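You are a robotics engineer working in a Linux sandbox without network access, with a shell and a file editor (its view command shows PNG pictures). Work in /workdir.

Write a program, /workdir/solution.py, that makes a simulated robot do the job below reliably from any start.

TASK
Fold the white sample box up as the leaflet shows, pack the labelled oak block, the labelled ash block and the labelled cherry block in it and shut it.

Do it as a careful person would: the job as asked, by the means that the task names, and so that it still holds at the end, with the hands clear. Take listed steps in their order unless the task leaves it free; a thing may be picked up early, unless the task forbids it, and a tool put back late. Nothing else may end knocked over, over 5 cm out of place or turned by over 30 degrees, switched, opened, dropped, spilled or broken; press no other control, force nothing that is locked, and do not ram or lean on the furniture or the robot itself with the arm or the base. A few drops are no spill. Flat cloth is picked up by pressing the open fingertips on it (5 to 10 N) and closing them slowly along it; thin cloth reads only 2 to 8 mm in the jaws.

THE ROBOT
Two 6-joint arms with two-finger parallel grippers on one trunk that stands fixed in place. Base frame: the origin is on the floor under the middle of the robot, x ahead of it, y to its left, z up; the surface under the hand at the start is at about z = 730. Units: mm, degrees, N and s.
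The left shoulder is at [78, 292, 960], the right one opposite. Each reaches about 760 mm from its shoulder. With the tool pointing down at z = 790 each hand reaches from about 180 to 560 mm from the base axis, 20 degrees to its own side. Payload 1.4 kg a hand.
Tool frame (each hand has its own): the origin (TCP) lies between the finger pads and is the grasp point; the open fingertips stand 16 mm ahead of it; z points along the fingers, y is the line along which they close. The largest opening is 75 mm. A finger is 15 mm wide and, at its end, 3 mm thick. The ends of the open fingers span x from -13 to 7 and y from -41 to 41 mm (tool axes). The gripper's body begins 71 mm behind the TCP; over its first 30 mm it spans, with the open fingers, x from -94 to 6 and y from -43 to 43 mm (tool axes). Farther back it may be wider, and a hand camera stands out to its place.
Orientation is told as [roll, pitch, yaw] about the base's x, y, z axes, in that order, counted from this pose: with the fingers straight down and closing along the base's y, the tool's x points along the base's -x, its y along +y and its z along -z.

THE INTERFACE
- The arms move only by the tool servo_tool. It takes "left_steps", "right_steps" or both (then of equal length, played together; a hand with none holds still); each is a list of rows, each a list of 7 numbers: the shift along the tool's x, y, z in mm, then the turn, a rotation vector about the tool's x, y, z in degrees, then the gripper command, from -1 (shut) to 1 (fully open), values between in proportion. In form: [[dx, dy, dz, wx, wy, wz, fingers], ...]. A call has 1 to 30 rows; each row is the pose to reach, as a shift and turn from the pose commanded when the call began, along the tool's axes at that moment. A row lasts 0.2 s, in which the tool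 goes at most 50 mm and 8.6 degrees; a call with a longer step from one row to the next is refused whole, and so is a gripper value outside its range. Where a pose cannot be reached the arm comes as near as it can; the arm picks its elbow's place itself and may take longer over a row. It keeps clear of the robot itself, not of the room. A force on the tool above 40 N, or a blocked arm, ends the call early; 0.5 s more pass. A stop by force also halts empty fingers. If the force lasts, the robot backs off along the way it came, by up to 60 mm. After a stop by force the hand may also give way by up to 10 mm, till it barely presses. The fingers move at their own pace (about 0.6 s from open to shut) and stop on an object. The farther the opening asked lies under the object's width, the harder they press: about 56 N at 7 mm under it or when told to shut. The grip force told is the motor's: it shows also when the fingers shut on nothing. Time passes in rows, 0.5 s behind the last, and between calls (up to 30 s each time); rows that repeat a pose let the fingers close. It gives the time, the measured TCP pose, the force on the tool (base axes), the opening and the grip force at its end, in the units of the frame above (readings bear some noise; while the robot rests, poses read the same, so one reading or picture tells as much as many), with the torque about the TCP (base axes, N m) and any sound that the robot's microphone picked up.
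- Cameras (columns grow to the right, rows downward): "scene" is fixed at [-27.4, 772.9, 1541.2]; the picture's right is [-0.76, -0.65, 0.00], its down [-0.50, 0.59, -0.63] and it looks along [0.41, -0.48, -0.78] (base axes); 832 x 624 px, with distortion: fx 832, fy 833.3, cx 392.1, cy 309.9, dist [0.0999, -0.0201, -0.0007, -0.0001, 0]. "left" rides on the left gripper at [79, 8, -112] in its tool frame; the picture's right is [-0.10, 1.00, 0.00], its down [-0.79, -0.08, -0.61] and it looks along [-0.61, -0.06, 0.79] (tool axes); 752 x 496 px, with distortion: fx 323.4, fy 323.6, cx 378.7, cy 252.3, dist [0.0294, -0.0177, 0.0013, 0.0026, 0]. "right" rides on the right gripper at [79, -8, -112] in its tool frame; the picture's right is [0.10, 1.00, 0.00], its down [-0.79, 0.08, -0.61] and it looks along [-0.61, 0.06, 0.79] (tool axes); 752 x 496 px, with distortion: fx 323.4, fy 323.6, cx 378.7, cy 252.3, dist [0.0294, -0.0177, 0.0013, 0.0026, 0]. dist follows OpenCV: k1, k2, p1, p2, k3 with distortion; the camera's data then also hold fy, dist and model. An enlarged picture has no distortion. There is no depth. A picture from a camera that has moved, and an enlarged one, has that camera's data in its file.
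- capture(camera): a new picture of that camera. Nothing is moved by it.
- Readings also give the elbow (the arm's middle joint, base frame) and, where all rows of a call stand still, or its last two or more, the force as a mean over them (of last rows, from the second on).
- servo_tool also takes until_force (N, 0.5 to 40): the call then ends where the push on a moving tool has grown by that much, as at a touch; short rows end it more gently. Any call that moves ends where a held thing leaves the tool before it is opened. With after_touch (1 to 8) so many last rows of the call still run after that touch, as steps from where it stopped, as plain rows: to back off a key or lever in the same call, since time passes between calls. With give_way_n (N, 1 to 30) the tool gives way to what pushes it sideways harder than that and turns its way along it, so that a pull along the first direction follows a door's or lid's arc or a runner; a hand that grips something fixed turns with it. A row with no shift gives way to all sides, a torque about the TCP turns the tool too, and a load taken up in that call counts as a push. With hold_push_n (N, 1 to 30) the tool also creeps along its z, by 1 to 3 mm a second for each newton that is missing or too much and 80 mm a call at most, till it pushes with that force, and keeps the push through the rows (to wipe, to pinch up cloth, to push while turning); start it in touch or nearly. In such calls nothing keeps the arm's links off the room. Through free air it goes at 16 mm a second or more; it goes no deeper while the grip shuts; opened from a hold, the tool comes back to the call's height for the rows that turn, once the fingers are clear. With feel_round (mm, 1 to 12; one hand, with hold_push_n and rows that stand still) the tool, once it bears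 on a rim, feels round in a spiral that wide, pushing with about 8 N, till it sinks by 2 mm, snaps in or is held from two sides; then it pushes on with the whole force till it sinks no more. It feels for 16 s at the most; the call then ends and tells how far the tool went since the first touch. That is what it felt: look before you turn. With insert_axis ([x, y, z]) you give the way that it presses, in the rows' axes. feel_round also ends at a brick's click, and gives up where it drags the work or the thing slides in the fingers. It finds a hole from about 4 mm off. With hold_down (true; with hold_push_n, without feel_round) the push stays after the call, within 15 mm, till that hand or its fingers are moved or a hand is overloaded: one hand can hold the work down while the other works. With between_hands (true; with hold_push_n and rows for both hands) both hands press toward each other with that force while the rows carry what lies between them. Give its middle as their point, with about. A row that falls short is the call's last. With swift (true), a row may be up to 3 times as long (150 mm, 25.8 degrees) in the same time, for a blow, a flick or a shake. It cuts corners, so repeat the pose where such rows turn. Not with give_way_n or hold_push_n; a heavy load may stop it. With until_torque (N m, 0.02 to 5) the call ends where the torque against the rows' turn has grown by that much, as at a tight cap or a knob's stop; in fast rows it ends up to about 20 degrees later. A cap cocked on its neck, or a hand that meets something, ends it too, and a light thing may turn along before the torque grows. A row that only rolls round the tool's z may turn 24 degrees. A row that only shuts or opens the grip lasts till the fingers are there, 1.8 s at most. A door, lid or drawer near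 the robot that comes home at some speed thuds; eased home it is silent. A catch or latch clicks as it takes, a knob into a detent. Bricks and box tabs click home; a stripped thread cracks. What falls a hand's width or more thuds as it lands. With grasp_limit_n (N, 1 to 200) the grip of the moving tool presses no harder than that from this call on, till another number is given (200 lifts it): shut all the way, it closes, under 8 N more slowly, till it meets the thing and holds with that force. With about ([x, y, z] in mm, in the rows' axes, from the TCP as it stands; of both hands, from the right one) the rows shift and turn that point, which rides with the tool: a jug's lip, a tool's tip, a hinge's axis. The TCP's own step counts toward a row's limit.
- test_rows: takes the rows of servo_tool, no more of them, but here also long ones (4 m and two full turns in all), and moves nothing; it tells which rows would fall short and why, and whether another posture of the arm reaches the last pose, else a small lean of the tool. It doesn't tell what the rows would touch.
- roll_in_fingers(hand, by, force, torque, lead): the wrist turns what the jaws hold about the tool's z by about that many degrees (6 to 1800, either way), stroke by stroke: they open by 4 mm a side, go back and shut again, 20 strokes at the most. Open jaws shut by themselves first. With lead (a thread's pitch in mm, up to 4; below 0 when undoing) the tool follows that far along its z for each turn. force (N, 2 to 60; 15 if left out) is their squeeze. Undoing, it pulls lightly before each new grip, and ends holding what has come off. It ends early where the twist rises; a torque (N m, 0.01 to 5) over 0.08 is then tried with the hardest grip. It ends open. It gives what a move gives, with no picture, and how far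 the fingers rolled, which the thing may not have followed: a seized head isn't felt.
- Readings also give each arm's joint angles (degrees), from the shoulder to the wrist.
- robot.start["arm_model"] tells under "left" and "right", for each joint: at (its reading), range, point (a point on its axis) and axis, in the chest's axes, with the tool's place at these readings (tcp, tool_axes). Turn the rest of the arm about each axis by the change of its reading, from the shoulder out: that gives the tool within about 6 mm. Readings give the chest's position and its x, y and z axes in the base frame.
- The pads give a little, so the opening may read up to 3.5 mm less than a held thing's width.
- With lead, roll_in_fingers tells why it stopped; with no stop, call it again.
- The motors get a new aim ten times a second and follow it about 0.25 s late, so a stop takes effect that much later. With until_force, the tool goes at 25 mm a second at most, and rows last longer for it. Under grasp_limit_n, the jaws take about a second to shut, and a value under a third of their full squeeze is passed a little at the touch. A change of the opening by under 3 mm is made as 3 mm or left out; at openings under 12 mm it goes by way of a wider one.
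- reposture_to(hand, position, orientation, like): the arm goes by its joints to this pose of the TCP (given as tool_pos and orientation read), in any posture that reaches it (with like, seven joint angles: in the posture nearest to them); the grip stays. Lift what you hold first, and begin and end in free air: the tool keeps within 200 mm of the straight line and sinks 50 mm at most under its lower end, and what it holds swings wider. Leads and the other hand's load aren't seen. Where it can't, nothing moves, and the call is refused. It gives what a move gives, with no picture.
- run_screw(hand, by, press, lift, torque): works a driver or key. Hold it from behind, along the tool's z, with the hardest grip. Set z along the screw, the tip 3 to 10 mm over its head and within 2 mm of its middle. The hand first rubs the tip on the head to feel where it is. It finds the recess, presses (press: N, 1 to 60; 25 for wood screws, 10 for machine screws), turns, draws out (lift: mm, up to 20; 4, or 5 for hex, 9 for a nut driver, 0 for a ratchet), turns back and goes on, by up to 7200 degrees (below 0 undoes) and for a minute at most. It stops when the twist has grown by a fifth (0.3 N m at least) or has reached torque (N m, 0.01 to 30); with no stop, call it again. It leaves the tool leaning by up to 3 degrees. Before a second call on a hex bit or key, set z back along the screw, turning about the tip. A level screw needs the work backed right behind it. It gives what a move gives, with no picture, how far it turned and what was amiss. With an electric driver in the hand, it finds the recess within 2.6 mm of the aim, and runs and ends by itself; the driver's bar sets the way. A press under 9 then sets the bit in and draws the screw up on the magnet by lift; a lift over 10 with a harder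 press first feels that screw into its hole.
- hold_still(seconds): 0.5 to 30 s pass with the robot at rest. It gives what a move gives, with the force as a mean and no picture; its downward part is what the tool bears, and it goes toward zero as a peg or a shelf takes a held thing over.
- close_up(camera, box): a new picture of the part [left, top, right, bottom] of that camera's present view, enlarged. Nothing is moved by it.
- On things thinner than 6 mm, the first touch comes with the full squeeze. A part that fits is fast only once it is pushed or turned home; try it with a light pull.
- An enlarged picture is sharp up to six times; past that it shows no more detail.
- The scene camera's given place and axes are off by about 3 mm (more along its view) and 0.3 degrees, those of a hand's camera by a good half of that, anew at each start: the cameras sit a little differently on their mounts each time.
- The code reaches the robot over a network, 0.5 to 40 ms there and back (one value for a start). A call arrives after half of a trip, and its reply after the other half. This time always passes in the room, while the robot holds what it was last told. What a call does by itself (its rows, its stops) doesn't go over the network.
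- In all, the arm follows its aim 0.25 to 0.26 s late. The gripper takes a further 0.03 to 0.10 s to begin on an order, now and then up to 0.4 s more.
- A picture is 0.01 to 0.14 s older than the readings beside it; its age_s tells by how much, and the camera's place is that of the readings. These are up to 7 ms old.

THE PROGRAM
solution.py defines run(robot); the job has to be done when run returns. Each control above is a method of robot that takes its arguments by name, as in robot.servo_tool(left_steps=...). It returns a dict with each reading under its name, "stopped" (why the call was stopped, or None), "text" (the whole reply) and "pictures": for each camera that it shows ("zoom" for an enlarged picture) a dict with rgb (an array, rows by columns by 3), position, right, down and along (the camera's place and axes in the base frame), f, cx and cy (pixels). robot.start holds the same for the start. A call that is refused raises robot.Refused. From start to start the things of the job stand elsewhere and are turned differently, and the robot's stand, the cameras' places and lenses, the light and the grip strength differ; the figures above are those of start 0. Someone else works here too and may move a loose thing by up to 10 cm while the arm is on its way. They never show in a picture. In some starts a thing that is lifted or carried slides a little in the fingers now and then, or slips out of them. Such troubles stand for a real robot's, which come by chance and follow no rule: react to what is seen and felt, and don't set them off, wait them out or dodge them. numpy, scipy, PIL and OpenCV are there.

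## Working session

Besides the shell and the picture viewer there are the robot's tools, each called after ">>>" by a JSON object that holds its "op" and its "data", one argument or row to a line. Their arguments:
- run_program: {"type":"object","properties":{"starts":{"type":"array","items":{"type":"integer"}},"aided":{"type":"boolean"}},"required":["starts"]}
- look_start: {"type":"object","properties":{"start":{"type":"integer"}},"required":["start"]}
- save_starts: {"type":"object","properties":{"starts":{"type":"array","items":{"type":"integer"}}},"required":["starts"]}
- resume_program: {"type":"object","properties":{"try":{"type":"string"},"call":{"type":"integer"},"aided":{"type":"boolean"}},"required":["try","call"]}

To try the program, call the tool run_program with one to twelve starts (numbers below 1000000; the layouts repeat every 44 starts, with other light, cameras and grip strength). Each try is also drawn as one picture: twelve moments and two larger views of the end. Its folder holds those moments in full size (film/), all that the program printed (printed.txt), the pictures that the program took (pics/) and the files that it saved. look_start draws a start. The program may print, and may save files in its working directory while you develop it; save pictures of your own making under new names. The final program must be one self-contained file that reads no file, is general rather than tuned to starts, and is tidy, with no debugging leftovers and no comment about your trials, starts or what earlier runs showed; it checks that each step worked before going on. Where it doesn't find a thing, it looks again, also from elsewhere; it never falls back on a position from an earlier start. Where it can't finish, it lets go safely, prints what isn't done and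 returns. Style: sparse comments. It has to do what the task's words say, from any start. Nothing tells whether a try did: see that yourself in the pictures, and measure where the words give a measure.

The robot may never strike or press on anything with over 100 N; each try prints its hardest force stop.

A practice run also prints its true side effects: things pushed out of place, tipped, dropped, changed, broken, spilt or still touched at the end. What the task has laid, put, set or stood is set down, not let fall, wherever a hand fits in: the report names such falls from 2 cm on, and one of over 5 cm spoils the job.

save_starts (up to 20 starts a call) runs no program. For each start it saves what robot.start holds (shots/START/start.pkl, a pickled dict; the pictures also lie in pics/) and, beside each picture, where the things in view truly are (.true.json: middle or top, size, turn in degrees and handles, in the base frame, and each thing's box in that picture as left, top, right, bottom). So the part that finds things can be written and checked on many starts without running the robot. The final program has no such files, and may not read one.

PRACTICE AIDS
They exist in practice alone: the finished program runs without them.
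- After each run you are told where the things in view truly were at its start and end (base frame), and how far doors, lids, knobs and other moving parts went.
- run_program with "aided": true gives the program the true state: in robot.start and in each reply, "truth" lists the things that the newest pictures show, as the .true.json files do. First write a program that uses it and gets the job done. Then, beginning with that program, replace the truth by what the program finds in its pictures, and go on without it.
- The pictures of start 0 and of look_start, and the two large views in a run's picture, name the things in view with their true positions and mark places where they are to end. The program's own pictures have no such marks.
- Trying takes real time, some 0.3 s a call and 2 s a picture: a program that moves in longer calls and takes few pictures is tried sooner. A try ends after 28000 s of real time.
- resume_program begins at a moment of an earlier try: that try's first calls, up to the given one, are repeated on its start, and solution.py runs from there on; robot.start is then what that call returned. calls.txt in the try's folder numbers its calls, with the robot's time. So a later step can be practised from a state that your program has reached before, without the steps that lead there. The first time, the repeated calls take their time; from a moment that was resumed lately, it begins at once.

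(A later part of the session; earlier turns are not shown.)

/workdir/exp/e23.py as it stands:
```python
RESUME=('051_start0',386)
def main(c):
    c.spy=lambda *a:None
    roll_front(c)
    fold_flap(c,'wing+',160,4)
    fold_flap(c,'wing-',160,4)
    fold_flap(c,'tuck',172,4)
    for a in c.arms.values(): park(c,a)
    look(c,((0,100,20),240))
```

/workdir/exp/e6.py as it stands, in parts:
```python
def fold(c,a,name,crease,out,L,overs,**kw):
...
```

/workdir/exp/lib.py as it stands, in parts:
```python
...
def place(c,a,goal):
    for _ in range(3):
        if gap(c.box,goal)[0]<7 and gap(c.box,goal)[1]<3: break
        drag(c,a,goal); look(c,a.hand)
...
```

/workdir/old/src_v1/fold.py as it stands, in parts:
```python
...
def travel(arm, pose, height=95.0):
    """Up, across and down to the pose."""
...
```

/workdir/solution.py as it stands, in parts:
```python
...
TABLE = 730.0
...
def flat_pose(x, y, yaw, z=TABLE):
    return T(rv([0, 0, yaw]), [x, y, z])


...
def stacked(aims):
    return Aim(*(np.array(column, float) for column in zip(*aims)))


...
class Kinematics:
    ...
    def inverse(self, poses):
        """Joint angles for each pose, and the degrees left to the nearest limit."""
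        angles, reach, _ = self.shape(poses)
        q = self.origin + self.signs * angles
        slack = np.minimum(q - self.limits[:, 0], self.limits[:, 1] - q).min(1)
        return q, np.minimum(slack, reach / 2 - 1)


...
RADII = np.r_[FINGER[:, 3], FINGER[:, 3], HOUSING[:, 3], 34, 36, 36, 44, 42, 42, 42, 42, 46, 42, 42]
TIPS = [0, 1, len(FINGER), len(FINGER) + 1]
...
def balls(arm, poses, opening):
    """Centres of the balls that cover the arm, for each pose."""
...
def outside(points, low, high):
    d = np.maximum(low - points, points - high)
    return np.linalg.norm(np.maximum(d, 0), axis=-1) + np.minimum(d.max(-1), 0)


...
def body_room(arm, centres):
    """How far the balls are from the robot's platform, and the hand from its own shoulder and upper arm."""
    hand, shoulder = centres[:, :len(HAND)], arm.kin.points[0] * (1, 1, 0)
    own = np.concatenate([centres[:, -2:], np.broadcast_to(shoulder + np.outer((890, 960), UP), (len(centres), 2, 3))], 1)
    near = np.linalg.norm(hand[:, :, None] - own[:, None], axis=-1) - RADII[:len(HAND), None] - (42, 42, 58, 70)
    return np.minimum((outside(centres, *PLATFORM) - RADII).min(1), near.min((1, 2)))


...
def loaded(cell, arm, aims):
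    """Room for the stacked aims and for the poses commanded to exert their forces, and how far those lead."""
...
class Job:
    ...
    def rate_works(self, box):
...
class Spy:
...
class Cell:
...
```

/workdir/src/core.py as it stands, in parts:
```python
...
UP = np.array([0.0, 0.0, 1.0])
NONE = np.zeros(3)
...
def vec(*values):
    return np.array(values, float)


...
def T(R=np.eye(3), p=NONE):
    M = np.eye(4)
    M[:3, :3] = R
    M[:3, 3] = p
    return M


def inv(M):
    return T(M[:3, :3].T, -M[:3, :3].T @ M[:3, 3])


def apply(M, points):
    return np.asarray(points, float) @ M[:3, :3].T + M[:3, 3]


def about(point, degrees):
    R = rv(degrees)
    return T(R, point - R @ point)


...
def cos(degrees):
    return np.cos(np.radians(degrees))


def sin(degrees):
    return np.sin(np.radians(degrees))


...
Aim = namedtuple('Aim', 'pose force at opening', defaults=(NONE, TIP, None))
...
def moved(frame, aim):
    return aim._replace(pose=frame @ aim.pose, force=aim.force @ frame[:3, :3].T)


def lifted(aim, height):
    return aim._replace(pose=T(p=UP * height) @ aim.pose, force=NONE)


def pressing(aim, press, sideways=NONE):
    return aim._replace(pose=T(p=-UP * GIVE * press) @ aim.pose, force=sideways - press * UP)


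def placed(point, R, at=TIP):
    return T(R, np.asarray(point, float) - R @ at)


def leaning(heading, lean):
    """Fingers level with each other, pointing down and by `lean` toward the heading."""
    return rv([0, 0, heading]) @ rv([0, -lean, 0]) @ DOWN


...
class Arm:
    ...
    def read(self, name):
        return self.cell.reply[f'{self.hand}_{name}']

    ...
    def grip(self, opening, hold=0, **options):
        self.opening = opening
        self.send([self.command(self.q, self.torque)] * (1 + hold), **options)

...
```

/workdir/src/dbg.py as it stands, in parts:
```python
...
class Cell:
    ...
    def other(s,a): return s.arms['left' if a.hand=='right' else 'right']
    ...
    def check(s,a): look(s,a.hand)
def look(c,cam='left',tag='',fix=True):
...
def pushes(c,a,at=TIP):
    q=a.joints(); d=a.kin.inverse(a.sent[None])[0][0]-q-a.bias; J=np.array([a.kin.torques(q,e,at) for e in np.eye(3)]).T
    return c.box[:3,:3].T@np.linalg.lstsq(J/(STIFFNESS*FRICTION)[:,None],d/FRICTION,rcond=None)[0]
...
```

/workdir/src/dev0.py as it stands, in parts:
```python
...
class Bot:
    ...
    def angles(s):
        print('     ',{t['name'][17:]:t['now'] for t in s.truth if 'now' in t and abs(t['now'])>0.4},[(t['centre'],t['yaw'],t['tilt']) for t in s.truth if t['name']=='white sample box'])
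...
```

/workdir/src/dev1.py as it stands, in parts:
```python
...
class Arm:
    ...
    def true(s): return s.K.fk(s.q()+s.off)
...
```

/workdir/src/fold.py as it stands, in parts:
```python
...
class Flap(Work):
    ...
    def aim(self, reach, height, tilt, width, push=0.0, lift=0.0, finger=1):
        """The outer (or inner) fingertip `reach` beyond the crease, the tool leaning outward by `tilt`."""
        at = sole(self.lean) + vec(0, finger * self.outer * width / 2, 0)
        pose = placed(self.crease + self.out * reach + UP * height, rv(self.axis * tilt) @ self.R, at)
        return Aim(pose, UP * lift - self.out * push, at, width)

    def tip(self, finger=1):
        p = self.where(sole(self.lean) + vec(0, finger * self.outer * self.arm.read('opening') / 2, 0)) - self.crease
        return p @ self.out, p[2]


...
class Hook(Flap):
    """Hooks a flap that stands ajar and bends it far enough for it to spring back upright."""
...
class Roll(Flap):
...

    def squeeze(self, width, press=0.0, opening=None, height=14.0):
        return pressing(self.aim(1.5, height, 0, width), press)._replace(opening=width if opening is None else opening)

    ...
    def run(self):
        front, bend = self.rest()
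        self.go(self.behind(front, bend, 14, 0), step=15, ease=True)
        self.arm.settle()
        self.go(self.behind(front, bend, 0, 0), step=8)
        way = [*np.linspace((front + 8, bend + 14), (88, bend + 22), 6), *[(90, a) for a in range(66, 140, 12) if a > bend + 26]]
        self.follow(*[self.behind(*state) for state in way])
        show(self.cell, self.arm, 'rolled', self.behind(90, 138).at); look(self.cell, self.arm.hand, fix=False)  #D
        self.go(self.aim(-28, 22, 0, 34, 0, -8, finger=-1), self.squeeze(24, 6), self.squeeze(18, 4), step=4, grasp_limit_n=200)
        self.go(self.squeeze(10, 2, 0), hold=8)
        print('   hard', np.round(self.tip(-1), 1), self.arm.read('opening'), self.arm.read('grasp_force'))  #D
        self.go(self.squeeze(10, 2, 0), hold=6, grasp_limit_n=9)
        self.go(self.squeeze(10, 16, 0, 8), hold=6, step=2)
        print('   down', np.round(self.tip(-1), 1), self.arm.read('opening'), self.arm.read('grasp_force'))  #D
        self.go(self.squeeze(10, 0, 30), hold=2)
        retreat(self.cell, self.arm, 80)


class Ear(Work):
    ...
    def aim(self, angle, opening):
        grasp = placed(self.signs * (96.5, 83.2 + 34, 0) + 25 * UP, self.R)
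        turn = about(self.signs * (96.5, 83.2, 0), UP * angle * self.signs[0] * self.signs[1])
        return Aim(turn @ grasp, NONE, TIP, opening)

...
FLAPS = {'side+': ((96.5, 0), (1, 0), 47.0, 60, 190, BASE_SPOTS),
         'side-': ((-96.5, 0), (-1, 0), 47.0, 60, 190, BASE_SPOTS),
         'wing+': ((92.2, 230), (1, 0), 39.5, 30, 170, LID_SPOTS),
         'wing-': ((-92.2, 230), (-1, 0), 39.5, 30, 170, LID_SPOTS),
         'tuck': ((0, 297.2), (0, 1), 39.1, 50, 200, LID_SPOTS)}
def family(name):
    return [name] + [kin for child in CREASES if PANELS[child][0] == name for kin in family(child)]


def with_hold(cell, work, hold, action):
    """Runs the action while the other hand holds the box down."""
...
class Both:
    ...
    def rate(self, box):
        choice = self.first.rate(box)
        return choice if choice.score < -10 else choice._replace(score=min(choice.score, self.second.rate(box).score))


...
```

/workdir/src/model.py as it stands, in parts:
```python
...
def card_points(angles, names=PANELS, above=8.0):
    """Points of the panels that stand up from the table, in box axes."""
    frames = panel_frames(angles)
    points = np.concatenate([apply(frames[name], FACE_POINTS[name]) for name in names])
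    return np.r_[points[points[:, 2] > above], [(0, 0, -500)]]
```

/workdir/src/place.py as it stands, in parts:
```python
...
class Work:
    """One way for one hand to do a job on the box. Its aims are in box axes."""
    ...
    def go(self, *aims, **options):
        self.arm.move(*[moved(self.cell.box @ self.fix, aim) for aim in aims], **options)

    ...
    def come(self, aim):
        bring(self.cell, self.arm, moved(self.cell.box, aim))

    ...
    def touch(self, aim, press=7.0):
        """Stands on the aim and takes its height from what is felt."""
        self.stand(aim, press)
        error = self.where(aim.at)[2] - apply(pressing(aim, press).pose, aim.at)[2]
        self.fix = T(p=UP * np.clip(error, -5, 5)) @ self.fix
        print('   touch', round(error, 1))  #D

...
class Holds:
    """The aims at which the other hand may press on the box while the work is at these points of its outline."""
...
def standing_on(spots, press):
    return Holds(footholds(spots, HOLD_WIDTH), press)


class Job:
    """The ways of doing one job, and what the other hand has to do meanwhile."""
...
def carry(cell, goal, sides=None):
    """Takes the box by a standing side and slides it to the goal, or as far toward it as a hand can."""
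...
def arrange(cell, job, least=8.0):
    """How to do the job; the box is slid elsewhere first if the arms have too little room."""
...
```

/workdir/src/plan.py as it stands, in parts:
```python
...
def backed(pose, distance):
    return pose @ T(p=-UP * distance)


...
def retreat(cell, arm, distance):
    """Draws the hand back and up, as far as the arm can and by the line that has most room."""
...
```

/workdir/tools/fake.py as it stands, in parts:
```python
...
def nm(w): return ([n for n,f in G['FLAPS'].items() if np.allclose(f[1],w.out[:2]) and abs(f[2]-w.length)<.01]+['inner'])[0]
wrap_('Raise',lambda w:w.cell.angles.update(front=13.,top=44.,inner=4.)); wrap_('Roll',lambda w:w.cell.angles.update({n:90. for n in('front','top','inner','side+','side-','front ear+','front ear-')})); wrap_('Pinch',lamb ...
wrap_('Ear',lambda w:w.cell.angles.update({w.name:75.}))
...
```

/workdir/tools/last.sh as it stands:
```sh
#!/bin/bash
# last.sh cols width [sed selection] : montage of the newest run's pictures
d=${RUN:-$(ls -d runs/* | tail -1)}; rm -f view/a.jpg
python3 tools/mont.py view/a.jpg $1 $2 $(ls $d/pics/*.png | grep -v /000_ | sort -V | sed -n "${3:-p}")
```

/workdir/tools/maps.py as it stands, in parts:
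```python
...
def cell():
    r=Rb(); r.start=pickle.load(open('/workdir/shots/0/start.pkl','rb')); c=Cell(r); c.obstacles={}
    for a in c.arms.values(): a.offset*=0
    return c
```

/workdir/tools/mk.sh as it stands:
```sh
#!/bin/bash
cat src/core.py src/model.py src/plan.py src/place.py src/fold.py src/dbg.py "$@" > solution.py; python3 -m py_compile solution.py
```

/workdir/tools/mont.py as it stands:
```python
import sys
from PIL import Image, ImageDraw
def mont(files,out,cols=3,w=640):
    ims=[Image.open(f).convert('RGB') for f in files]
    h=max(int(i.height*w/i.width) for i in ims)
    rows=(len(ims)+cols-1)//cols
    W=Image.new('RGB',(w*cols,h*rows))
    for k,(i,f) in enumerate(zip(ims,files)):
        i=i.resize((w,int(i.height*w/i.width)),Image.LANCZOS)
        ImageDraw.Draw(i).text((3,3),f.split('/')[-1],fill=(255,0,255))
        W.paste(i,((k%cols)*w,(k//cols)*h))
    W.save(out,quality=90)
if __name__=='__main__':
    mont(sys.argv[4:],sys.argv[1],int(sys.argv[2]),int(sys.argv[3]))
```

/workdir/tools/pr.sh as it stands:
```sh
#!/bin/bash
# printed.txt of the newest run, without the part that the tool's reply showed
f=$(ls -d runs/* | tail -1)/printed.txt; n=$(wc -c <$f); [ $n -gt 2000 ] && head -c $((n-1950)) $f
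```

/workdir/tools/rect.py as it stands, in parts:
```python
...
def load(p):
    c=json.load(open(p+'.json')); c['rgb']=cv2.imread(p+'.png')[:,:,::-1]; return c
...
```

```bash
cd /workdir; python3 - <<'E'
s=open('src/fold.py').read()
old=s[s.index("        self.go(self.aim(-28, 22, 0, 34, 0, -8, finger=-1)"):s.index("        retreat(self.cell, self.arm, 80)")]
new='''        self.go(self.aim(-28, 22, 0, 34, 0, -8, finger=-1), self.squeeze(24, 6), self.squeeze(18, 2), step=4, grasp_limit_n=200)
        for tilt in (0, 0, 3, -3, 3, 0):
            self.go(self.squeeze(10, -2, 0, tilt), hold=6)
            print('   hard', np.round(self.tip(-1), 1), self.arm.read('opening'), self.arm.read('grasp_force'))  #D
            if self.arm.read('opening') < 11:
                self.seat()
                break
        self.go(self.squeeze(10, 0, 30), hold=2)
'''
s=s.replace(old,new).replace('''    def squeeze(self, width, press=0.0, opening=None, height=14.0):
        return pressing(self.aim(1.5, height, 0, width), press)._replace(opening=width if opening is None else opening)''','''    def squeeze(self, width, press=0.0, opening=None, tilt=0.0):
        return pressing(self.aim(1.5, 14, tilt, width), press)._replace(opening=width if opening is None else opening)

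    def seat(self):
        """Under a light grip the pads slide down and drag the tabs into their slots."""
        self.cell.heard = ''
        self.go(self.squeeze(10, 0, 0), hold=6, grasp_limit_n=9)
        for press in (14, 19, 24):
            self.go(self.squeeze(10, press, 0), hold=5, step=2)
            print('   down', np.round(self.tip(-1), 1), self.arm.read('opening'), self.arm.read('grasp_force'))  #D
            if 'click' in self.cell.heard:
                break
        self.go(self.squeeze(10, 0, 0))''')
open('src/fold.py','w').write(s)
E
tools/mk.sh exp/e23.py
```

```text
(no output)
```

>>> {"op": "resume_program", "data": {
  "try": "051_start0",
  "call": 386,
  "aided": true
}}

```text
start 0: the program ran to its end; ended at 1348 s after 236 calls; force stops 0; side effects: none; picture: runs/057_start0/film.png
truly, at the start (base frame, mm): white sample box middle [336.0, 246.0, 731.0], turned -7.0 degrees; labelled oak block middle [517.0, -143.0, 751.0], turned 71.0 degrees; white sample box inside top [336.0, 248.0, 733.0], turned -7.0 degrees; labelled ash block middle [441.0, -117.0, 751.0], turned 71.0 degrees; labelled cherry block middle [366.0, -90.0, 751.0], turned 71.0 degrees; order board middle [441.0, -117.0, 736.0], turned 71.0 degrees; white sample box inner wall middle [317.0, 82.0, 731.0], turned to 0.0 degrees (shut 90.0, open 0.0); white sample box front wall middle [324.0, 136.0, 731.0], turned to -0.0 degrees (shut 90.0, open 0.0); white sample box wall top middle [320.0, 109.0, 731.0], turned to -0.0 degrees (shut 90.0, open 0.0); white sample box left front ear middle [204.0, 148.0, 731.0], turned to -0.0 degrees (shut 90.0, open 0.0); white sample box left side middle [216.0, 260.0, 731.0], turned to 0.0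 degrees (shut 90.0, open 0.0); white sample box right front ear middle [443.0, 121.0, 731.0], turned to -0.0 degrees (shut 90.0, open 0.0); white sample box right side middle [456.0, 232.0, 731.0], turned to 0.0 degrees (shut 90.0, open 0.0); white sample box back wall middle [349.0, 356.0, 731.0], turned to -0.0 degrees (shut 90.0, open 0.0); white sample box left back ear middle [229.0, 369.0, 731.0], turned to 0.0 degrees (shut 90.0, open 0.0); white sample box right back ear middle [469.0, 342.0, 731.0], turned to 0.0 degrees (shut 90.0, open 0.0)
truly, at the end (base frame, mm): white sample box middle [323.0, 105.0, 732.0], turned 9.0 degrees; labelled oak block middle [517.0, -143.0, 751.0], turned 71.0 degrees; white sample box inside top [323.0, 107.0, 733.0], turned 9.0 degrees; labelled ash block middle [441.0, -117.0, 751.0], turned 71.0 degrees; labelled cherry block middle [366.0, -90.0, 751.0], turned 71.0 degrees; white sample box lid flap middle [277.0, 396.0, 751.0], turned to 100.8 degrees (shut 90.0, open 0.0); white sample box right lid wing middle [389.0, 338.0, 747.0], turned to 57.4 degrees (shut 90.0, open 0.0); white sample box lid middle [289.0, 319.0, 731.0], turned to 0.0 degrees (shut 90.0, open 0.0); white sample box left lid wing middle [199.0, 308.0, 750.0], turned to 95.2 degrees (shut 90.0, open 0.0); white sample box right back ear middle [378.0, 200.0, 755.0], turned to 87.1 degrees (shut 90.0, open 0.0); white sample box back wall middle [306.0, 215.0, 732.0], turned to -0.0 degrees (shut 90.0, open 0.0); white sample box left back ear middle [241.0, 181.0, 755.0], turned to 80.2 degrees (shut 90.0, open 0.0); white sample box right side middle [418.0, 120.0, 756.0], turned to 91.6 degrees (shut 90.0, open 0.0); box leaflet middle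 [661.0, 278.0, 863.0], turned -94.0 degrees; order board middle [441.0, -117.0, 736.0], turned 71.0 degrees; white sample box left side middle [228.0, 90.0, 756.0], turned to 91.5 degrees (shut 90.0, open 0.0)
truly, parts that move: white sample box inner wall turns from 90 (shut) to 0 (open) degrees: 0 at the start, 0 to 110.3 on the way, 98.6 at the end; white sample box front wall turns from 90 (shut) to 0 (open) degrees: -0 at the start, -0 to 90.7 on the way, 89.5 at the end; white sample box wall top turns from 90 (shut) to 0 (open) degrees: -0 at the start, -0 to 98.2 on the way, 80.4 at the end; white sample box left front ear turns from 90 (shut) to 0 (open) degrees: -0 at the start, -0 to 100.3 on the way, 89.6 at the end; white sample box left side turns from 90 (shut) to 0 (open) degrees: 0 at the start, 0 to 91.6 on the way, 91.5 at the end; white sample box right front ear turns from 90 (shut) to 0 (open) degrees: -0 at the start, -0 to 94.3 on the way, 89.6 at the end; white sample box right side turns from 90 (shut) to 0 (open) degrees: 0 at the start, 0 to 91.6 on the way, 91.6 at the end; white sample box back wall turns from 90 (shut) to 0 (open) degrees: -0 at the start, -1 to 1.3 on the way, -0 at the end
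ay([390., 100.]), 0)
   carry left 2.5 23.2
445  -side=92 (398, 97, 732, 0, 0)
   searched 85 6 False
score 3 Pinch left [ 92.2 260.    0. ] 0 [-0. -1.  0.] 0
   touch -1.8
   level -0.9 [41.7 -2.5] [-32.1   1.7]
   shut 63.2 10.9 [39.8 -2.4] [-23.3   0.1]
   top 59.2 9.8 [36.  13.8]
454  +wing=23 
456  +wing=6 
score 3 Hook left [ 92.2 260.    0. ] 8 [-0.  -1.   0.2] -10 hold [-35. 160.   3.] [ 0.5  0.5 -0.7] -12.0
   touch -1.6
469  +wing=14 (410, 106, 732, 7, 0)
   over [17.1  5.5] [-7.6 -1.6 -4.6]
471   
474   (411, 106, 732, 7, 0)
score 8 Hook left [ 92.2 260.    0. ] 8 [-0.  -1.   0.2] -10 hold [-35. 160.   3.] [ 0.6  0.3 -0.7] -12.0
486  +wing=103 (415, 109, 732, 9, 0)
   over [-9.6 10.2] [-4.3 -0.2 -8.4]
488  +wing=89 
491  +wing=58 (417, 111, 732, 11, 0)
   searched 100 3 (array([390., 100.]), 0)
   carry left 2.5 23.2
502   (398, 98, 732, 0, 0)
score 3 Hook left [ 92.2 260.    0. ] 8 [-0.  -1.   0.2] -10 hold [-35. 160.   3.] [ 0.5  0.5 -0.7] -12.0
514  +wing=90 (400, 99, 732, 1, 0)
   over [-3.6  8.3] [-5.1  0.6 -6.4]
516   
519  +wing=58 (403, 100, 732, 3, 0)
   searched 57 13 (array([330., 100.]), -18)
   carry left 2.4 23.6
531   (322, 104, 732, -18, 0)
score 12 Pinch left [-92.2 230.    0. ] 0 [-0. -1.  0.] 0
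   touch -0.9
   level 0.8 [52.9 -1.4] [-21.1   0.5]
   shut 60.2 11.6 [39.9 -1. ] [-20.3  -0. ]
   top 56.9 10.6 [35.6 14.6]
540  -wing=25 (322, 105, 732, -18, 0)
542  -wing=8 
score 12 Hook left [-92.2 260.    0. ] 22 [-0. -1.  0.] 0 hold [ 35. 160.   3.] [ 0.2  0.6 -0.7] -11.0
   touch -0.4
555   (306, 119, 732, -31, 0)
   over [-3.7  2.5] [ 6.9 -5.1 -5.4]
557   
560  -wing=19 (304, 119, 732, -30, 0)
score 13 Hook left [-92.2 230.    0. ] 22 [-0.  -1.   0.2] -10 hold [ 35. 160.   3.] [ 0.   0.7 -0.7] -11.0
573  -wing=165 (303, 121, 732, -32, 0)
   over [-35.2   7.9] [ 2.   0.2 -6.1]
575   
578  -wing=95 (303, 120, 732, -32, 0)
   searched 24 19 (array([330., 100.]), 9)
   carry left 2.4 29.1
590   (323, 103, 732, 9, 0)
score 19 Pinch left [ 50.  297.2   0. ] 0 [-1.  0.  0.] 0
   touch -0.6
   level -0.0 [47.3 -1.9] [-26.5   1.1]
   shut 67.0 13.4 [42.5 -1.3] [-24.5   0.5]
   top 64.6 10.0 [38.7 13.1]
599  lid flap=22 (323, 105, 732, 9, 0)
601  lid flap=6 
score 19 Hook left [ 50.  297.2   0. ] 22 [-1.   0.   0.2] -10 hold [ 35. 160.   3.] [ 0.3  0.6 -0.7] -11.0
   touch 0.7
614  lid flap=172 
   over [-36.6   4. ] [ -1.    0.1 -13.5]
616   
619  lid flap=101 
  !! 622 None {'1.62 times; it has an f, cx and cy of its own': ''}
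622
```

```bash
cd /workdir; tools/pr.sh; tools/last.sh 4 450
```

```text
score 15 Roll right [ 15.  -86.5   0. ] 0 [-1.  0.  0.] 0 hold [ 0. 65.  3.] [ 0.1 -0.6 -0.8] -18.0
408 rolled r at [ 16.2 -51.   29.2] err [1.2 5.2 3.4] F [ -4.1 -13.1  -4.2] g 46.6 0.0
409  front=91 inner=24 -be=80 -fe=92 -side=90 +be=87 +fe=92 +side=90 wall top=98 (324, 205, 731, -18, 0)
  !! 410 stopped in row 5 (right hand): the held thing left the tool; the commanded pose is now the measured one {}
   hard [-16.7  22.7] 16.7 48.2
   hard [-16.5  22.7] 16.4 46.3
   hard [-14.5  21.1] 14.6 36.1
   hard [-9.3 24.2] 8.5 50.8
  !! 417 None {'heard': 'click, click'}
   down [-7.3 15.4] 9.4 11.3
422  front=90 inner=99 -fe=90 +fe=90 wall top=80 (325, 206, 732, -18, 0)
   searched 76 3 (array([390., 100.]), 0)
   carry left 2.5 22.8
435  +side=92 (381, 104, 732, 0, 0)
   searched 88 3 (array([390., 100.]), 0)
   carry left 2.5 23.2
445  -side=92 (398, 97, 732, 0, 0)
   searched 85 6 False
score 3 Pinch left [ 92.2 260.    0. ] 0 [-0. -1.  0.] 0
   touch -1.8
   level -0.9 [41.7 -2.5] [-32.1   1.7]
   shut 63.2 10.9 [39.8 -2.4] [-23.3   0.1]
   top 59.2 9.8 [36.  13.8]
454  +wing=23 
456  +wing=6 
score 3 Hook left [ 92.2 260.    0. ] 8 [-0.  -1.   0.2] -10 hold [-35. 160.   3.] [ 0.5  0.5 -0.7] -12.0
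   touch -1.6
469  +wing=14 (410, 106, 732, 7, 0)
   over [17.1  5.5] [-7.6 -1.6 -4.6]
471   
474   (411, 106, 732, 7, 0)
score 8 
```

View /workdir/runs/057_start0/film.png

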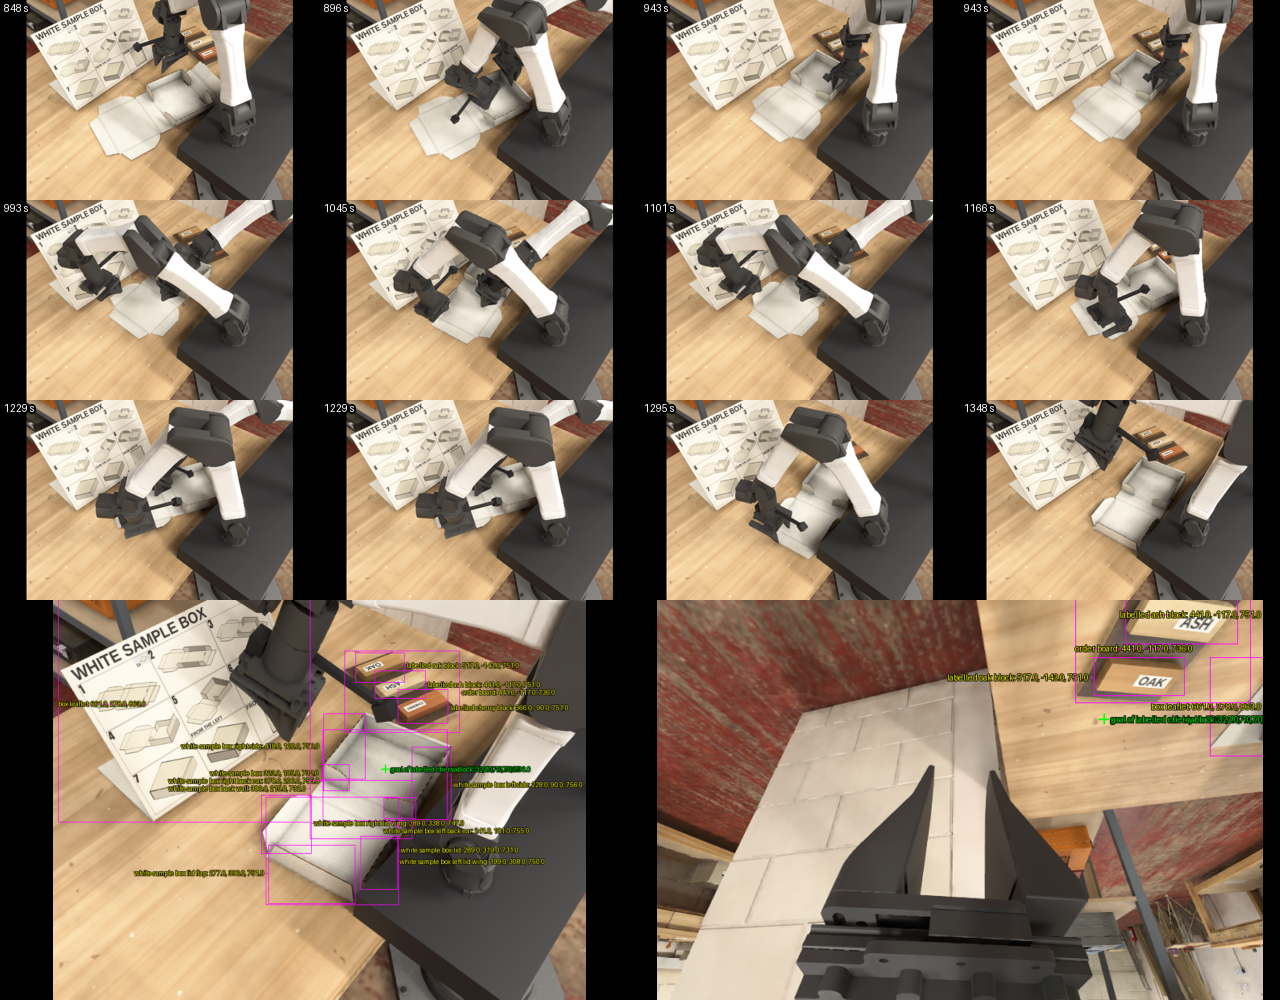

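```bash
cd /workdir; cat > src/lid.py <<'E'


class Bend(Flap):
    """Grasps a flap that stands up and turns it about its crease; the grasp itself keeps the box in place."""

    def grasped(self, angle, opening=1.0, press=0.0):
        grasp = placed(self.crease + UP * (1.5 + self.length - 10), self.R, NONE)
        pose = about(self.crease + 1.5 * UP, self.axis * (90 - angle)) @ grasp
        return Aim(pose, -press * UP, apply(inv(pose), self.crease), opening)

    def outline(self):
        start = self.grasped(self.start, 26)
        return [start._replace(pose=backed(start.pose, 40)), start] + [self.grasped(a, 3, 4) for a in (100, 130, self.over)]

    def run(self):
        self.go(self.grasped(self.start, 26), step=12, ease=True)
        self.arm.grip(0.0, hold=2, grasp_limit_n=45)
        print('   grasp', self.arm.read('opening'), self.arm.read('grasp_force'))  #D
        self.go(*[self.grasped(a, 0, 4) for a in np.linspace(self.start, self.over, 12)[1:]], hold=18, turn=8)
        look(self.cell, self.arm.hand, fix=False)  #D
        self.go(*[self.grasped(a, 0, 2) for a in np.linspace(self.over, 92, 6)[1:]], turn=8)
        self.go(self.grasped(92, 24), self.grasped(92, 24), lifted(self.grasped(92, 24), 50), step=15)


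def bend_job(cell, name, over):
    crease, out, length, span, moment, spots = FLAPS[name]
    works = [Bend(cell, arm, crease, out, length, shift, flip, lean) for arm in cell.arms.values()
             for shift in np.linspace(-span, span, 3) for flip in (1, -1) for lean in (0, -15, 15, -30, 30)]
    for work in works:
        work.start, work.over = cell.angles[name], over
    return Job(cell, works, [name])


class Lid(Flap):
    """One pad lifts the lid by its far edge, and its tip takes it over and down."""

    def behind(self, angle, push=0.0, gap=0.0):
        back = min(90, max(angle / 2, angle - 14))
        along = vec(cos(angle), sin(angle))
        normal = vec(sin(angle), -cos(angle))
        corner = 48.2 * vec(cos(back), sin(back)) + 164 * along + 1.5 * normal + (0, 1.5)
        tilt = np.interp(angle, (70, 120), (self.tilt, 0))
        below = np.interp(angle, (2, 40), (4, 26))
        tip = corner - below * (vec(sin(tilt), cos(tilt)) if angle + tilt < 90 else along)
        force = push * vec(1, 0) + 1.4 * min(angle / 20, 1) * normal * (1, -1)
        return self.aim(tip[0] + gap, max(tip[1], 0), tilt, np.interp(angle, (100, 140), (60, 44)), *force)

    def outline(self):
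        start = self.behind(0, gap=9)
        return [lifted(start, 60), start] + [self.behind(a) for a in (40, 80, 115, 150, 180)]


def front_grasps():
    return [Aim(placed((u, -83.2, 36), leaning(heading, lean), NONE), NONE, NONE, 40.0)
            for u in (-30, 0, 30) for heading in (0, 180) for lean in (-15, 0, 15, 30)]
E
sed -i 's#src/fold.py src/dbg.py#src/fold.py src/lid.py src/dbg.py#' tools/mk.sh
cat > exp/e25.py <<'E'
RESUME=('057_start0',622)
def main(c):
    ch=arrange(c,bend_job(c,'wing+',152),2); w=ch.work
    w.come(w.outline()[0]); w.run(); c.check(w.arm)
    works=[Lid(c,a,(0,86.5),(0,1),212,sh,fl,le,22) for a in c.arms.values() for sh in(-30,0,30) for fl in(1,-1) for le in(0,-10,10)]
    moving=family('back')
    card=np.concatenate([card_points({**c.angles,'back':b,'lid':l},moving) for b,l in((40,10),(90,0),(90,25))])
    job=Job(c,works,moving,[],Holds(front_grasps(),6.0,slice(0,5),card))
    ch=arrange(c,job,3); w=ch.work; hold=ch.holds[0]; a=w.arm
    H=Work(c,c.other(a))
    H.come(lifted(hold,45)); H.go(lifted(hold,25),lifted(hold,0),step=15,ease=True); H.arm.grip(0.,grasp_limit_n=30); H.go(pressing(hold,6)._replace(opening=0.))
    a.opening=60.; travel(c,a,c.box@w.outline()[0].pose)
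    def say(tag):
        look(c,'scene',tag,fix=False); print('     tip',np.round(w.tip(),1),pushes(c,a))
    w.touch(w.behind(0,gap=9),6)
    w.go(pressing(w.behind(0),3,-2*w.out),pressing(w.behind(0),3,-5*w.out),step=4); say('edge')
    w.go(*[w.behind(x,np.interp(x,(10,50),(5,0))) for x in (1,2,4,7,11,16,22,30,40)],step=15); say('40')
    w.go(*[w.behind(x,np.interp(x,(10,50),(5,0))) for x in range(46,116,6)],step=25); say('112')
    H.go(lifted(hold,0)._replace(opening=0.)); H.go(lifted(hold,0),hold=1); H.go(lifted(hold,40),moved(T(p=vec(0,-90,0)),lifted(hold,70)))
    for x0,x1 in((112,140),(140,160),(160,170),(170,180)):
        w.go(*[w.behind(x) for x in np.linspace(x0,x1,6)[1:]],step=15); say(str(x1))
    w.go(pressing(w.behind(180),12),hold=20); say('pressed')
    w.go(lifted(w.behind(180),4),lifted(w.behind(180),20),lifted(w.behind(180),70),step=5); say('off')
    c.robot.hold_still(seconds=10); look(c,((0,0,40),170))
E
tools/mk.sh exp/e25.py; timeout 500 python3 tools/fake.py | tail -30
```

```text
   searched 51 -17 (array([360., 125.]), 27)
   carry left 0.9999999999999981 0.1
630   
   searched 54 -14 False
TROUBLE the arms have no room at the box
631   
calls 7 time 12 cpu 2.6
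```

```bash
cd /workdir && cat > tools/env.py <<'E'
# exec this to get the built solution's names and a Cell `c` at its RESUME moment, without a simulator
import sys,pickle,numpy as np,time
exec(open('/workdir/solution.py').read())
class _R:
    Refused=RuntimeError
    start=pickle.load(open('/workdir/shots/0/start.pkl','rb'))
c=Cell(Spy(_R()),RESUME)
def why(c,arm,aims):
    P=aims.pose; ce=balls(arm,P,aims.opening)
    print('  limits',(2*arm.kin.inverse(P)[1]).round(),'body',body_room(arm,ce).round(),'table',(np.delete(ce[...,2]-RADII-TABLE,TIPS,1).min(1)*3).round(),*[(n,(outside(apply(inv(f),ce),l,h)-RADII).min(1).round()) for n,(f,l,h) in c.obstacles.items()],'loaded',loaded(c,arm,aims)[0].round())
E
cat > /tmp/t.py <<'E'
exec(open('/workdir/tools/env.py').read())
for over in (152,140):
  job=bend_job(c,'wing+',over)
  for box in (c.box,flat_pose(380,110,0),flat_pose(400,110,20)):
    r=job.rate_works(box)[0]; w=r[1]; print(round(r[0]),w.arm.hand,w.lean,w.R[:,0].round(1)); why(c,w.arm,moved(box,stacked(w.outline())))
E
python3 /tmp/t.py
```

```text
-37 left -15 [-0.   1.   0.3]
  limits [-6. 14. 99. 46.  1.] body [104. 107. 150.  54. -29.] table [142.  44.  85.  53. -10.] ('leaflet', array([ 36.,  34., 144., 171., 175.])) ('board', array([235., 227., 211., 202., 200.])) loaded [-13.  14.  85.  46. -29.]
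-99 left 0 [-0. -1.  0.]
  limits [-52. -41.  81.  70.   4.] body [ 64.  56. 152. 101.  19.] table [161.  60. 103.  67.  22.] ('leaflet', array([-13., -16.,  78.,  85.,  88.])) ('board', array([331., 313., 288., 260., 248.])) loaded [-95. -81.  78.  67.   4.]
-44 left 0 [-0.  1.  0.]
  limits [-20.   5.  84.  39. -33.] body [ 93. 101. 151.  59. -32.] table [161.  60. 103.  67.  22.] ('leaflet', array([ 41.,  36., 145., 159., 163.])) ('board', array([352., 331., 297., 274., 266.])) loaded [-40.   5.  84.  39. -38.]
-6 left 0 [-0.  1.  0.]
  limits [-2. 18. 86. 28. 18.] body [110. 113. 146.  37.  -2.] table [161.  60. 103.  67.  49.] ('leaflet', array([ 48.,  43., 161., 170., 172.])) ('board', array([269., 249., 228., 216., 214.])) loaded [-5. 18. 86. 28. -4.]
-99 left 0 [-0. -1.  0.]
  limits [-52. -41.  81.  70.  57.] body [ 64.  56. 152. 101.  58.] table [161.  60. 103.  67.  49.] ('leaflet', array([-13., -16.,  78.,  85.,  87.])) ('board', array([331., 313., 288., 260., 253.])) loaded [-95. -81.  78.  67.  49.]
-16 left -15 [-0.  -1.   0.3]
  limits [-4. 17. 53. 38. 19.] body [100. 104. 146.  39.  -4.] table [142.  44.  85.  53.  37.] ('leaflet', array([ 67.,  58., 126., 134., 136.])) ('board', array([359., 337., 300., 254., 242.])) loaded [-9. 17. 53. 36. -6.]
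```

```bash
cd /workdir && cat > /tmp/m.py <<'E'
exec(open('/workdir/tools/env.py').read())
name=sys.argv[1]
c.obstacles={}
c.angles.update({'wing+':0,'wing-':0,'tuck':0})
crease,out,length,span,moment,_=FLAPS[name]
spots=[(u,v) for u in(-55,-20,20,55) for v in (180,210,240)]
Hook.strain=lambda s,sp:(22-s.tilt)/4+np.abs((sp-s.crease)@s.axis)/25+0.5*np.maximum(0,np.abs((sp-s.crease)@s.axis)-35)
works=[Hook(c,arm,crease,out,length,sh,fl,le,ti) for arm in c.arms.values() for sh in np.linspace(-span,span,3) for fl in(1,-1) for le in(0,-12,12,-25,25) for ti in(10,22)]
for w in works: w.cost=abs(w.lean)/5
job=Job(c,works,[name],[{name:a} for a in(60,100,150)],standing_on(spots,18.))
t=time.time()
for yaw in (-60,-40,-20,0,20,40,60,140,180,220):
    line=f'{yaw:4d} '
    for y in ((60,100,140) if abs(yaw)<90 else (330,380)):
        for x in (300,340,380,420,460):
            ch=job.rate(flat_pose(x,y,yaw),-5); line+=f'{ch.score:3.0f}{ch.work.arm.hand[0]}{-ch.holds[0].force[2]:2.0f} ' if ch.work else '   .   '
        line+='| '
    print(line,flush=True)
print(name,time.time()-t)
E
export OMP_NUM_THREADS=1 OPENBLAS_NUM_THREADS=1; (python3 /tmp/m.py wing+ > /tmp/o1 &  python3 /tmp/m.py wing- > /tmp/o2; wait; python3 /tmp/m.py tuck > /tmp/o3); cat /tmp/o1 /tmp/o2 /tmp/o3
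python3 - <<'E'
import json,glob,numpy as np
for i in range(44):
    T={}
    for f in glob.glob(f'/workdir/shots/{i}/pics/*.true.json'):
        d=json.load(open(f)); d=d if isinstance(d,list) else d.get('things',d)
        for t in d: T[t['name']]=t
    g=lambda n:(*map(int,T[n]['centre'][:2]),int(T[n]['yaw'])) if n in T else None
    print(i,g('white sample box'),g('box leaflet'),g('order board'),end=' ;\n' if i%2 else ' ; ')
E
```

```text
 -60    .      .      .      .      .   |    .      .      .      .      .   |    .      .      .      .      .   | 
 -40    .      .      .      .      .   |    .      .      .      .      .   |    .      .      .      .      .   | 
 -20    .      .      .      .      .   |    .      .      .      .      .   |    .      .      .      .      .   | 
   0    .     6l12   7l12   8l12    .   |    .     7l12   5l12   2l11    .   |    .    -4l11    .      .      .   | 
  20    .      .    -2l13  10l13   8l12 |    .      .     5l12   8l12   8l11 |    .      .     6l12   7l11   1l11 | 
  40    .      .      .     0l18   9l18 |    .      .      .     1l18   6l14 |    .      .      .      .     8l12 | 
  60    .      .      .      .    10l16 |    .      .      .      .    10l15 |    .      .      .      .     9l13 | 
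 140    .      .      .      .     9l18 |    .      .      .      .     9l18 | 
 180    .      .      .      .      .   |    .      .     4l16    .      .   | 
 220  13r18    .      .      .      .   |    .      .      .      .      .   | 
wing+ 11.043754816055298
 -60  21l15  19l13   7l12    .      .   |  20l13  15l11    .      .      .   |  17l11    .      .      .      .   | 
 -40  16l13  11l11    .      .      .   |  13l11    .      .      .      .   |    .      .      .      .      .   | 
 -20  16l12   8l11    .      .      .   |   8l11    .      .      .      .   |    .      .      .      .      .   | 
   0    .      .     6l12    .      .   |    .      .      .      .      .   |    .      .      .      .      .   | 
  20    .      .      .      .      .   |    .      .      .      .      .   |    .      .      .      .      .   | 
  40    .      .      .      .     9r18 |    .      .      .      .     7r18 |    .      .      .      .      .   | 
  60    .      .      .      .     0r18 |    .      .      .      .    -1r18 |    .      .      .      .    -2r18 | 
 140    .      .    -5r18  -1r18  -2r18 |    .      .      .      .    -1l17 | 
 180    .    17l17  14l17  14l16    .   |    .     5l15  12l14  13l18    .   | 
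 220  13l18  -2l13  -4l12    .      .   |   8l13  -5l12    .      .      .   | 
wing- 10.916803359985352
 -60  -2l12  -3l11    .      .      .   |   1l11    .      .      .      .   |  -4l11    .      .      .      .   | 
 -40    .      .      .      .      .   |    .      .      .      .      .   |    .      .      .      .      .   | 
 -20   3l13  -3l12    .      .      .   |  -3l12    .      .      .      .   |    .      .      .      .      .   | 
   0  16l12  11l12  10l12   6l12   4l11 |  15l11  11l11   5l11   5l11    .   |   2l11  -1l11    .      .      .   | 
  20  17l12  19l14  19l13  19l12  15l12 |  18l12  19l12  19l13  19l12  14l11 |   3l12  11l12  12l11  19l11   2l11 | 
  40    .      .     6l18  17l16  19l14 |    .      .     6l14  16l13  18l12 |    .      .     6l12  11l11  16l12 | 
  60    .      .      .      .      .   |    .      .      .      .      .   |    .      .      .      .      .   | 
 140    .      .    -2r18   9r18  12r18 |    .      .    -1r18   8r18  12r18 | 
 180  -0r18   1r18    .      .      .   |  -2r18    .      .      .      .   | 
 220    .      .      .      .      .   |    .      .      .      .      .   | 
tuck 14.830265045166016
0 (336, 246, -7) None (441, -117, 71) ; 1 (307, 78, -8) None (434, -264, 38) ;
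2 (312, 55, 20) None (425, -241, -100) ; 3 (356, 238, 0) None (250, -111, 180) ;
4 (402, 246, 16) None None ; 5 (422, 60, 0) None None ;
6 (337, 215, 27) None None ; 7 (324, 151, -16) None (322, -242, 135) ;
8 (311, 240, 4) None (309, -119, -160) ; 9 (383, 70, -33) None (366, -321, 14) ;
10 (338, 111, 10) None None ; 11 (392, 182, -3) None (323, -207, -157) ;
12 (424, 129, -4) None (477, -242, -75) ; 13 (468, 112, -8) None (500, -238, 157) ;
14 (465, 184, -15) None (490, -110, 105) ; 15 (312, 142, 32) None (426, -213, -97) ;
16 (502, 134, 4) None None ; 17 (469, 211, 22) None (669, -116, 66) ;
18 (379, 123, -6) None (486, -252, 165) ; 19 (326, 117, 36) None (409, -261, -17) ;
20 (384, 238, 5) None None ; 21 (424, 157, -21) None None ;
22 (422, 121, 35) None (437, -274, -103) ; 23 (525, 127, 18) None (482, -251, -68) ;
24 (406, 96, 9) None None ; 25 (432, 138, -6) None (566, -218, -130) ;
26 (493, 233, -5) None None ; 27 (486, 216, -8) None None ;
28 (350, 113, 29) None (305, -164, -121) ; 29 (377, 130, -12) None (352, -165, 92) ;
30 (281, 143, 33) None (406, -158, -73) ; 31 (397, 64, -20) None (580, -260, -153) ;
32 (484, 106, 10) None (443, -252, 160) ; 33 (347, 243, -17) None None ;
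34 (367, 235, -1) None None ; 35 (278, 134, 27) None (275, -248, -132) ;
36 (493, 214, 5) None None ; 37 (410, 167, 21) None (330, -118, -85) ;
38 (425, 49, -2) None None ; 39 (476, 171, -16) None None ;
40 (467, 226, -11) None (634, -140, -24) ; 41 (458, 119, 7) None None ;
42 (391, 199, -4) None (442, -174, -21) ; 43 (385, 279, 19) None (363, -111, -129) ;
```

```bash
cd /workdir
python3 - <<'E'
s=open('exp/e25.py').read()
s=s.replace("""    ch=arrange(c,bend_job(c,'wing+',152),2); w=ch.work
    w.come(w.outline()[0]); w.run(); c.check(w.arm)
""","""    c.check(carry(c,flat_pose(395,100,12)))
    crease,out,length,span,moment,_=FLAPS['wing+']
    spots=[(u,v) for u in(-55,-20,20,55) for v in (180,210,240)]
    Hook.strain=lambda s,sp:np.abs((sp-s.crease)@s.axis)/25+0.5*np.maximum(0,np.abs((sp-s.crease)@s.axis)-35)
    works=[Hook(c,arm,crease,out,length,sh,fl,le,10) for arm in c.arms.values() for sh in np.linspace(-span,span,3) for fl in(1,-1) for le in(0,-12,12,-25,25)]
    for w in works: w.cost=abs(w.lean)/5; w.radius=28
    ch=arrange(c,Job(c,works,['wing+'],[{'wing+':a} for a in(60,100,150)],standing_on(spots,18.)),0)
    with_hold(c,ch.work,*ch.holds,lambda:ch.work.run(c.angles['wing+'],160,170,4)); c.check(ch.work.arm)
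    if c.angles['wing+']<85: return
""")
open('exp/e25.py','w').write(s)
E
tools/mk.sh exp/e25.py; sed -i "s/nm(w):70\./nm(w):92./" tools/fake.py; timeout 500 python3 tools/fake.py | grep -v '^ *tip\|^[0-9]* ' | tail -30
```

```text
score -2 Hook left [ 92.2 200.    0. ] 10 [-0.  -1.   0.2] -12 hold [-55. 180.   3.] [ 0.   0.7 -0.7] -13.0
score 15 Lid left [30.  86.5  0. ] 22 [-1.  0.  0.] 0 hold [-30.  -83.2  36. ] [ 0.5  0.  -0.9] -6.0
calls 45 time 111 cpu 6.9
```

```bash
cd /workdir && sed -i 's/standing_on(spots,18.)),0)/standing_on(spots,18.)),-3)/' exp/e25.py && tools/mk.sh exp/e25.py
```

```text
(no output)
```

>>> {"op": "resume_program", "data": {
  "try": "057_start0",
  "call": 622,
  "aided": true
}}

```text
start 0: the program ran to its end; ended at 1468 s after 57 calls; force stops 0; side effects: none; picture: runs/058_start0/film.png
truly, at the start (base frame, mm): white sample box middle [336.0, 246.0, 731.0], turned -7.0 degrees; labelled oak block middle [517.0, -143.0, 751.0], turned 71.0 degrees; white sample box inside top [336.0, 248.0, 733.0], turned -7.0 degrees; labelled ash block middle [441.0, -117.0, 751.0], turned 71.0 degrees; labelled cherry block middle [366.0, -90.0, 751.0], turned 71.0 degrees; order board middle [441.0, -117.0, 736.0], turned 71.0 degrees; white sample box inner wall middle [317.0, 82.0, 731.0], turned to 0.0 degrees (shut 90.0, open 0.0); white sample box front wall middle [324.0, 136.0, 731.0], turned to -0.0 degrees (shut 90.0, open 0.0); white sample box wall top middle [320.0, 109.0, 731.0], turned to -0.0 degrees (shut 90.0, open 0.0); white sample box left front ear middle [204.0, 148.0, 731.0], turned to -0.0 degrees (shut 90.0, open 0.0); white sample box left side middle [216.0, 260.0, 731.0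], turned to 0.0 degrees (shut 90.0, open 0.0); white sample box right front ear middle [443.0, 121.0, 731.0], turned to -0.0 degrees (shut 90.0, open 0.0); white sample box right side middle [456.0, 232.0, 731.0], turned to 0.0 degrees (shut 90.0, open 0.0); white sample box back wall middle [349.0, 356.0, 731.0], turned to -0.0 degrees (shut 90.0, open 0.0); white sample box left back ear middle [229.0, 369.0, 731.0], turned to 0.0 degrees (shut 90.0, open 0.0); white sample box right back ear middle [469.0, 342.0, 731.0], turned to 0.0 degrees (shut 90.0, open 0.0)
truly, at the end (base frame, mm): white sample box middle [418.0, 170.0, 732.0], turned -1.0 degrees; labelled oak block middle [517.0, -143.0, 751.0], turned 71.0 degrees; white sample box inside top [418.0, 172.0, 733.0], turned -1.0 degrees; labelled ash block middle [441.0, -117.0, 751.0], turned 71.0 degrees; labelled cherry block middle [366.0, -90.0, 751.0], turned 71.0 degrees; white sample box wall top middle [417.0, 86.0, 780.0], turned to 80.6 degrees (shut 90.0, open 0.0); white sample box inner wall middle [417.0, 90.0, 757.0], turned to 98.4 degrees (shut 90.0, open 0.0); white sample box front wall middle [417.0, 83.0, 756.0], turned to 89.5 degrees (shut 90.0, open 0.0); white sample box left front ear middle [350.0, 88.0, 755.0], turned to 89.6 degrees (shut 90.0, open 0.0); white sample box right front ear middle [484.0, 86.0, 755.0], turned to 89.6 degrees (shut 90.0, open 0.0); white sample box left side middle [322.0, 171.0, 756.0], turned to 90.5 degrees (shut 90.0, open 0.0); white sample box right side middle [514.0, 168.0, 756.0], turned to 91.6 degrees (shut 90.0, open 0.0); white sample box left back ear middle [350.0, 259.0, 756.0], turned to 80.3 degrees (shut 90.0, open 0.0);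 white sample box right back ear middle [489.0, 253.0, 755.0], turned to 87.0 degrees (shut 90.0, open 0.0); white sample box back wall middle [420.0, 281.0, 732.0], turned to -1.1 degrees (shut 90.0, open 0.0); order board middle [441.0, -117.0, 736.0], turned 71.0 degrees
truly, parts that move: white sample box inner wall turns from 90 (shut) to 0 (open) degrees: 0 at the start, 0 to 110.3 on the way, 98.4 at the end; white sample box front wall turns from 90 (shut) to 0 (open) degrees: -0 at the start, -0 to 90.7 on the way, 89.5 at the end; white sample box wall top turns from 90 (shut) to 0 (open) degrees: -0 at the start, -0 to 98.2 on the way, 80.6 at the end; white sample box left front ear turns from 90 (shut) to 0 (open) degrees: -0 at the start, -0 to 100.3 on the way, 89.6 at the end; white sample box left side turns from 90 (shut) to 0 (open) degrees: 0 at the start, 0 to 91.6 on the way, 90.5 at the end; white sample box right front ear turns from 90 (shut) to 0 (open) degrees: -0 at the start, -0 to 94.3 on the way, 89.6 at the end; white sample box right side turns from 90 (shut) to 0 (open) degrees: 0 at the start, 0 to 91.6 on the way, 91.6 at the end; white sample box back wall turns from 90 (shut) to 0 (open) degrees: -0 at the start, -1.1 to 1.3 on the way, -1.1 at the end
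   carry left 2.4 26.1
632  front=90 inner=99 -be=80 -side=92 +be=87 +fe=90 +wing=57 +side=92 wall top=80 (392, 104, 732, 12, 0)
score -2 Hook left [ 92.2 200.    0. ] 10 [-0.  -1.   0.2] -12 hold [-55. 180.   3.] [ 0.   0.7 -0.7] -13.0
643  -fe=90 -wing=95 lid flap=101 +wing=170 
   over [-31.6   5.2] [-2.5  1.4 -3. ]
645  +wing=172 
648  +wing=94 
   searched 74 15 (array([405., 175.]), 0)
   carry left 2.4 23.4
659   (416, 170, 732, 0, 0)
score 13 Lid left [30.  86.5  0. ] 22 [-1.  0.  0.] 0 hold [-30.  -83.2  36. ] [ 0.5  0.  -0.9] -6.0
   touch -0.4
670 edge  (417, 172, 732, 0, 0)
     tip [209.8   1.2] [ 0.  -6.1 -4.4]
672 40 -side=90 lid=26 (418, 170, 731, -1, 0)
     tip [171.2 109.1] [-0.9 -5.2 -1.8]
674 112  (418, 170, 732, -1, 0)
     tip [-58.3 177.6] [-0.7  0.1 -2.5]
  !! 677 None {'right hand out of reach, approached as far as the arm can': 'row 2 (row 2: the arm would meet the other arm; short by 5.0 mm and 0.0 degrees)'}
  !! 678 None {'left hand out of reach, approached as far as the arm can': 'row 1 (row 1: the arm would meet the other arm; short by 14.0 mm and 3.0 degrees)'}
TROUBLE the left arm was stopped
679
```

```bash
cd /workdir; tools/pr.sh; tools/last.sh 4 450 '4,$p'
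```

```text
(no output)
```

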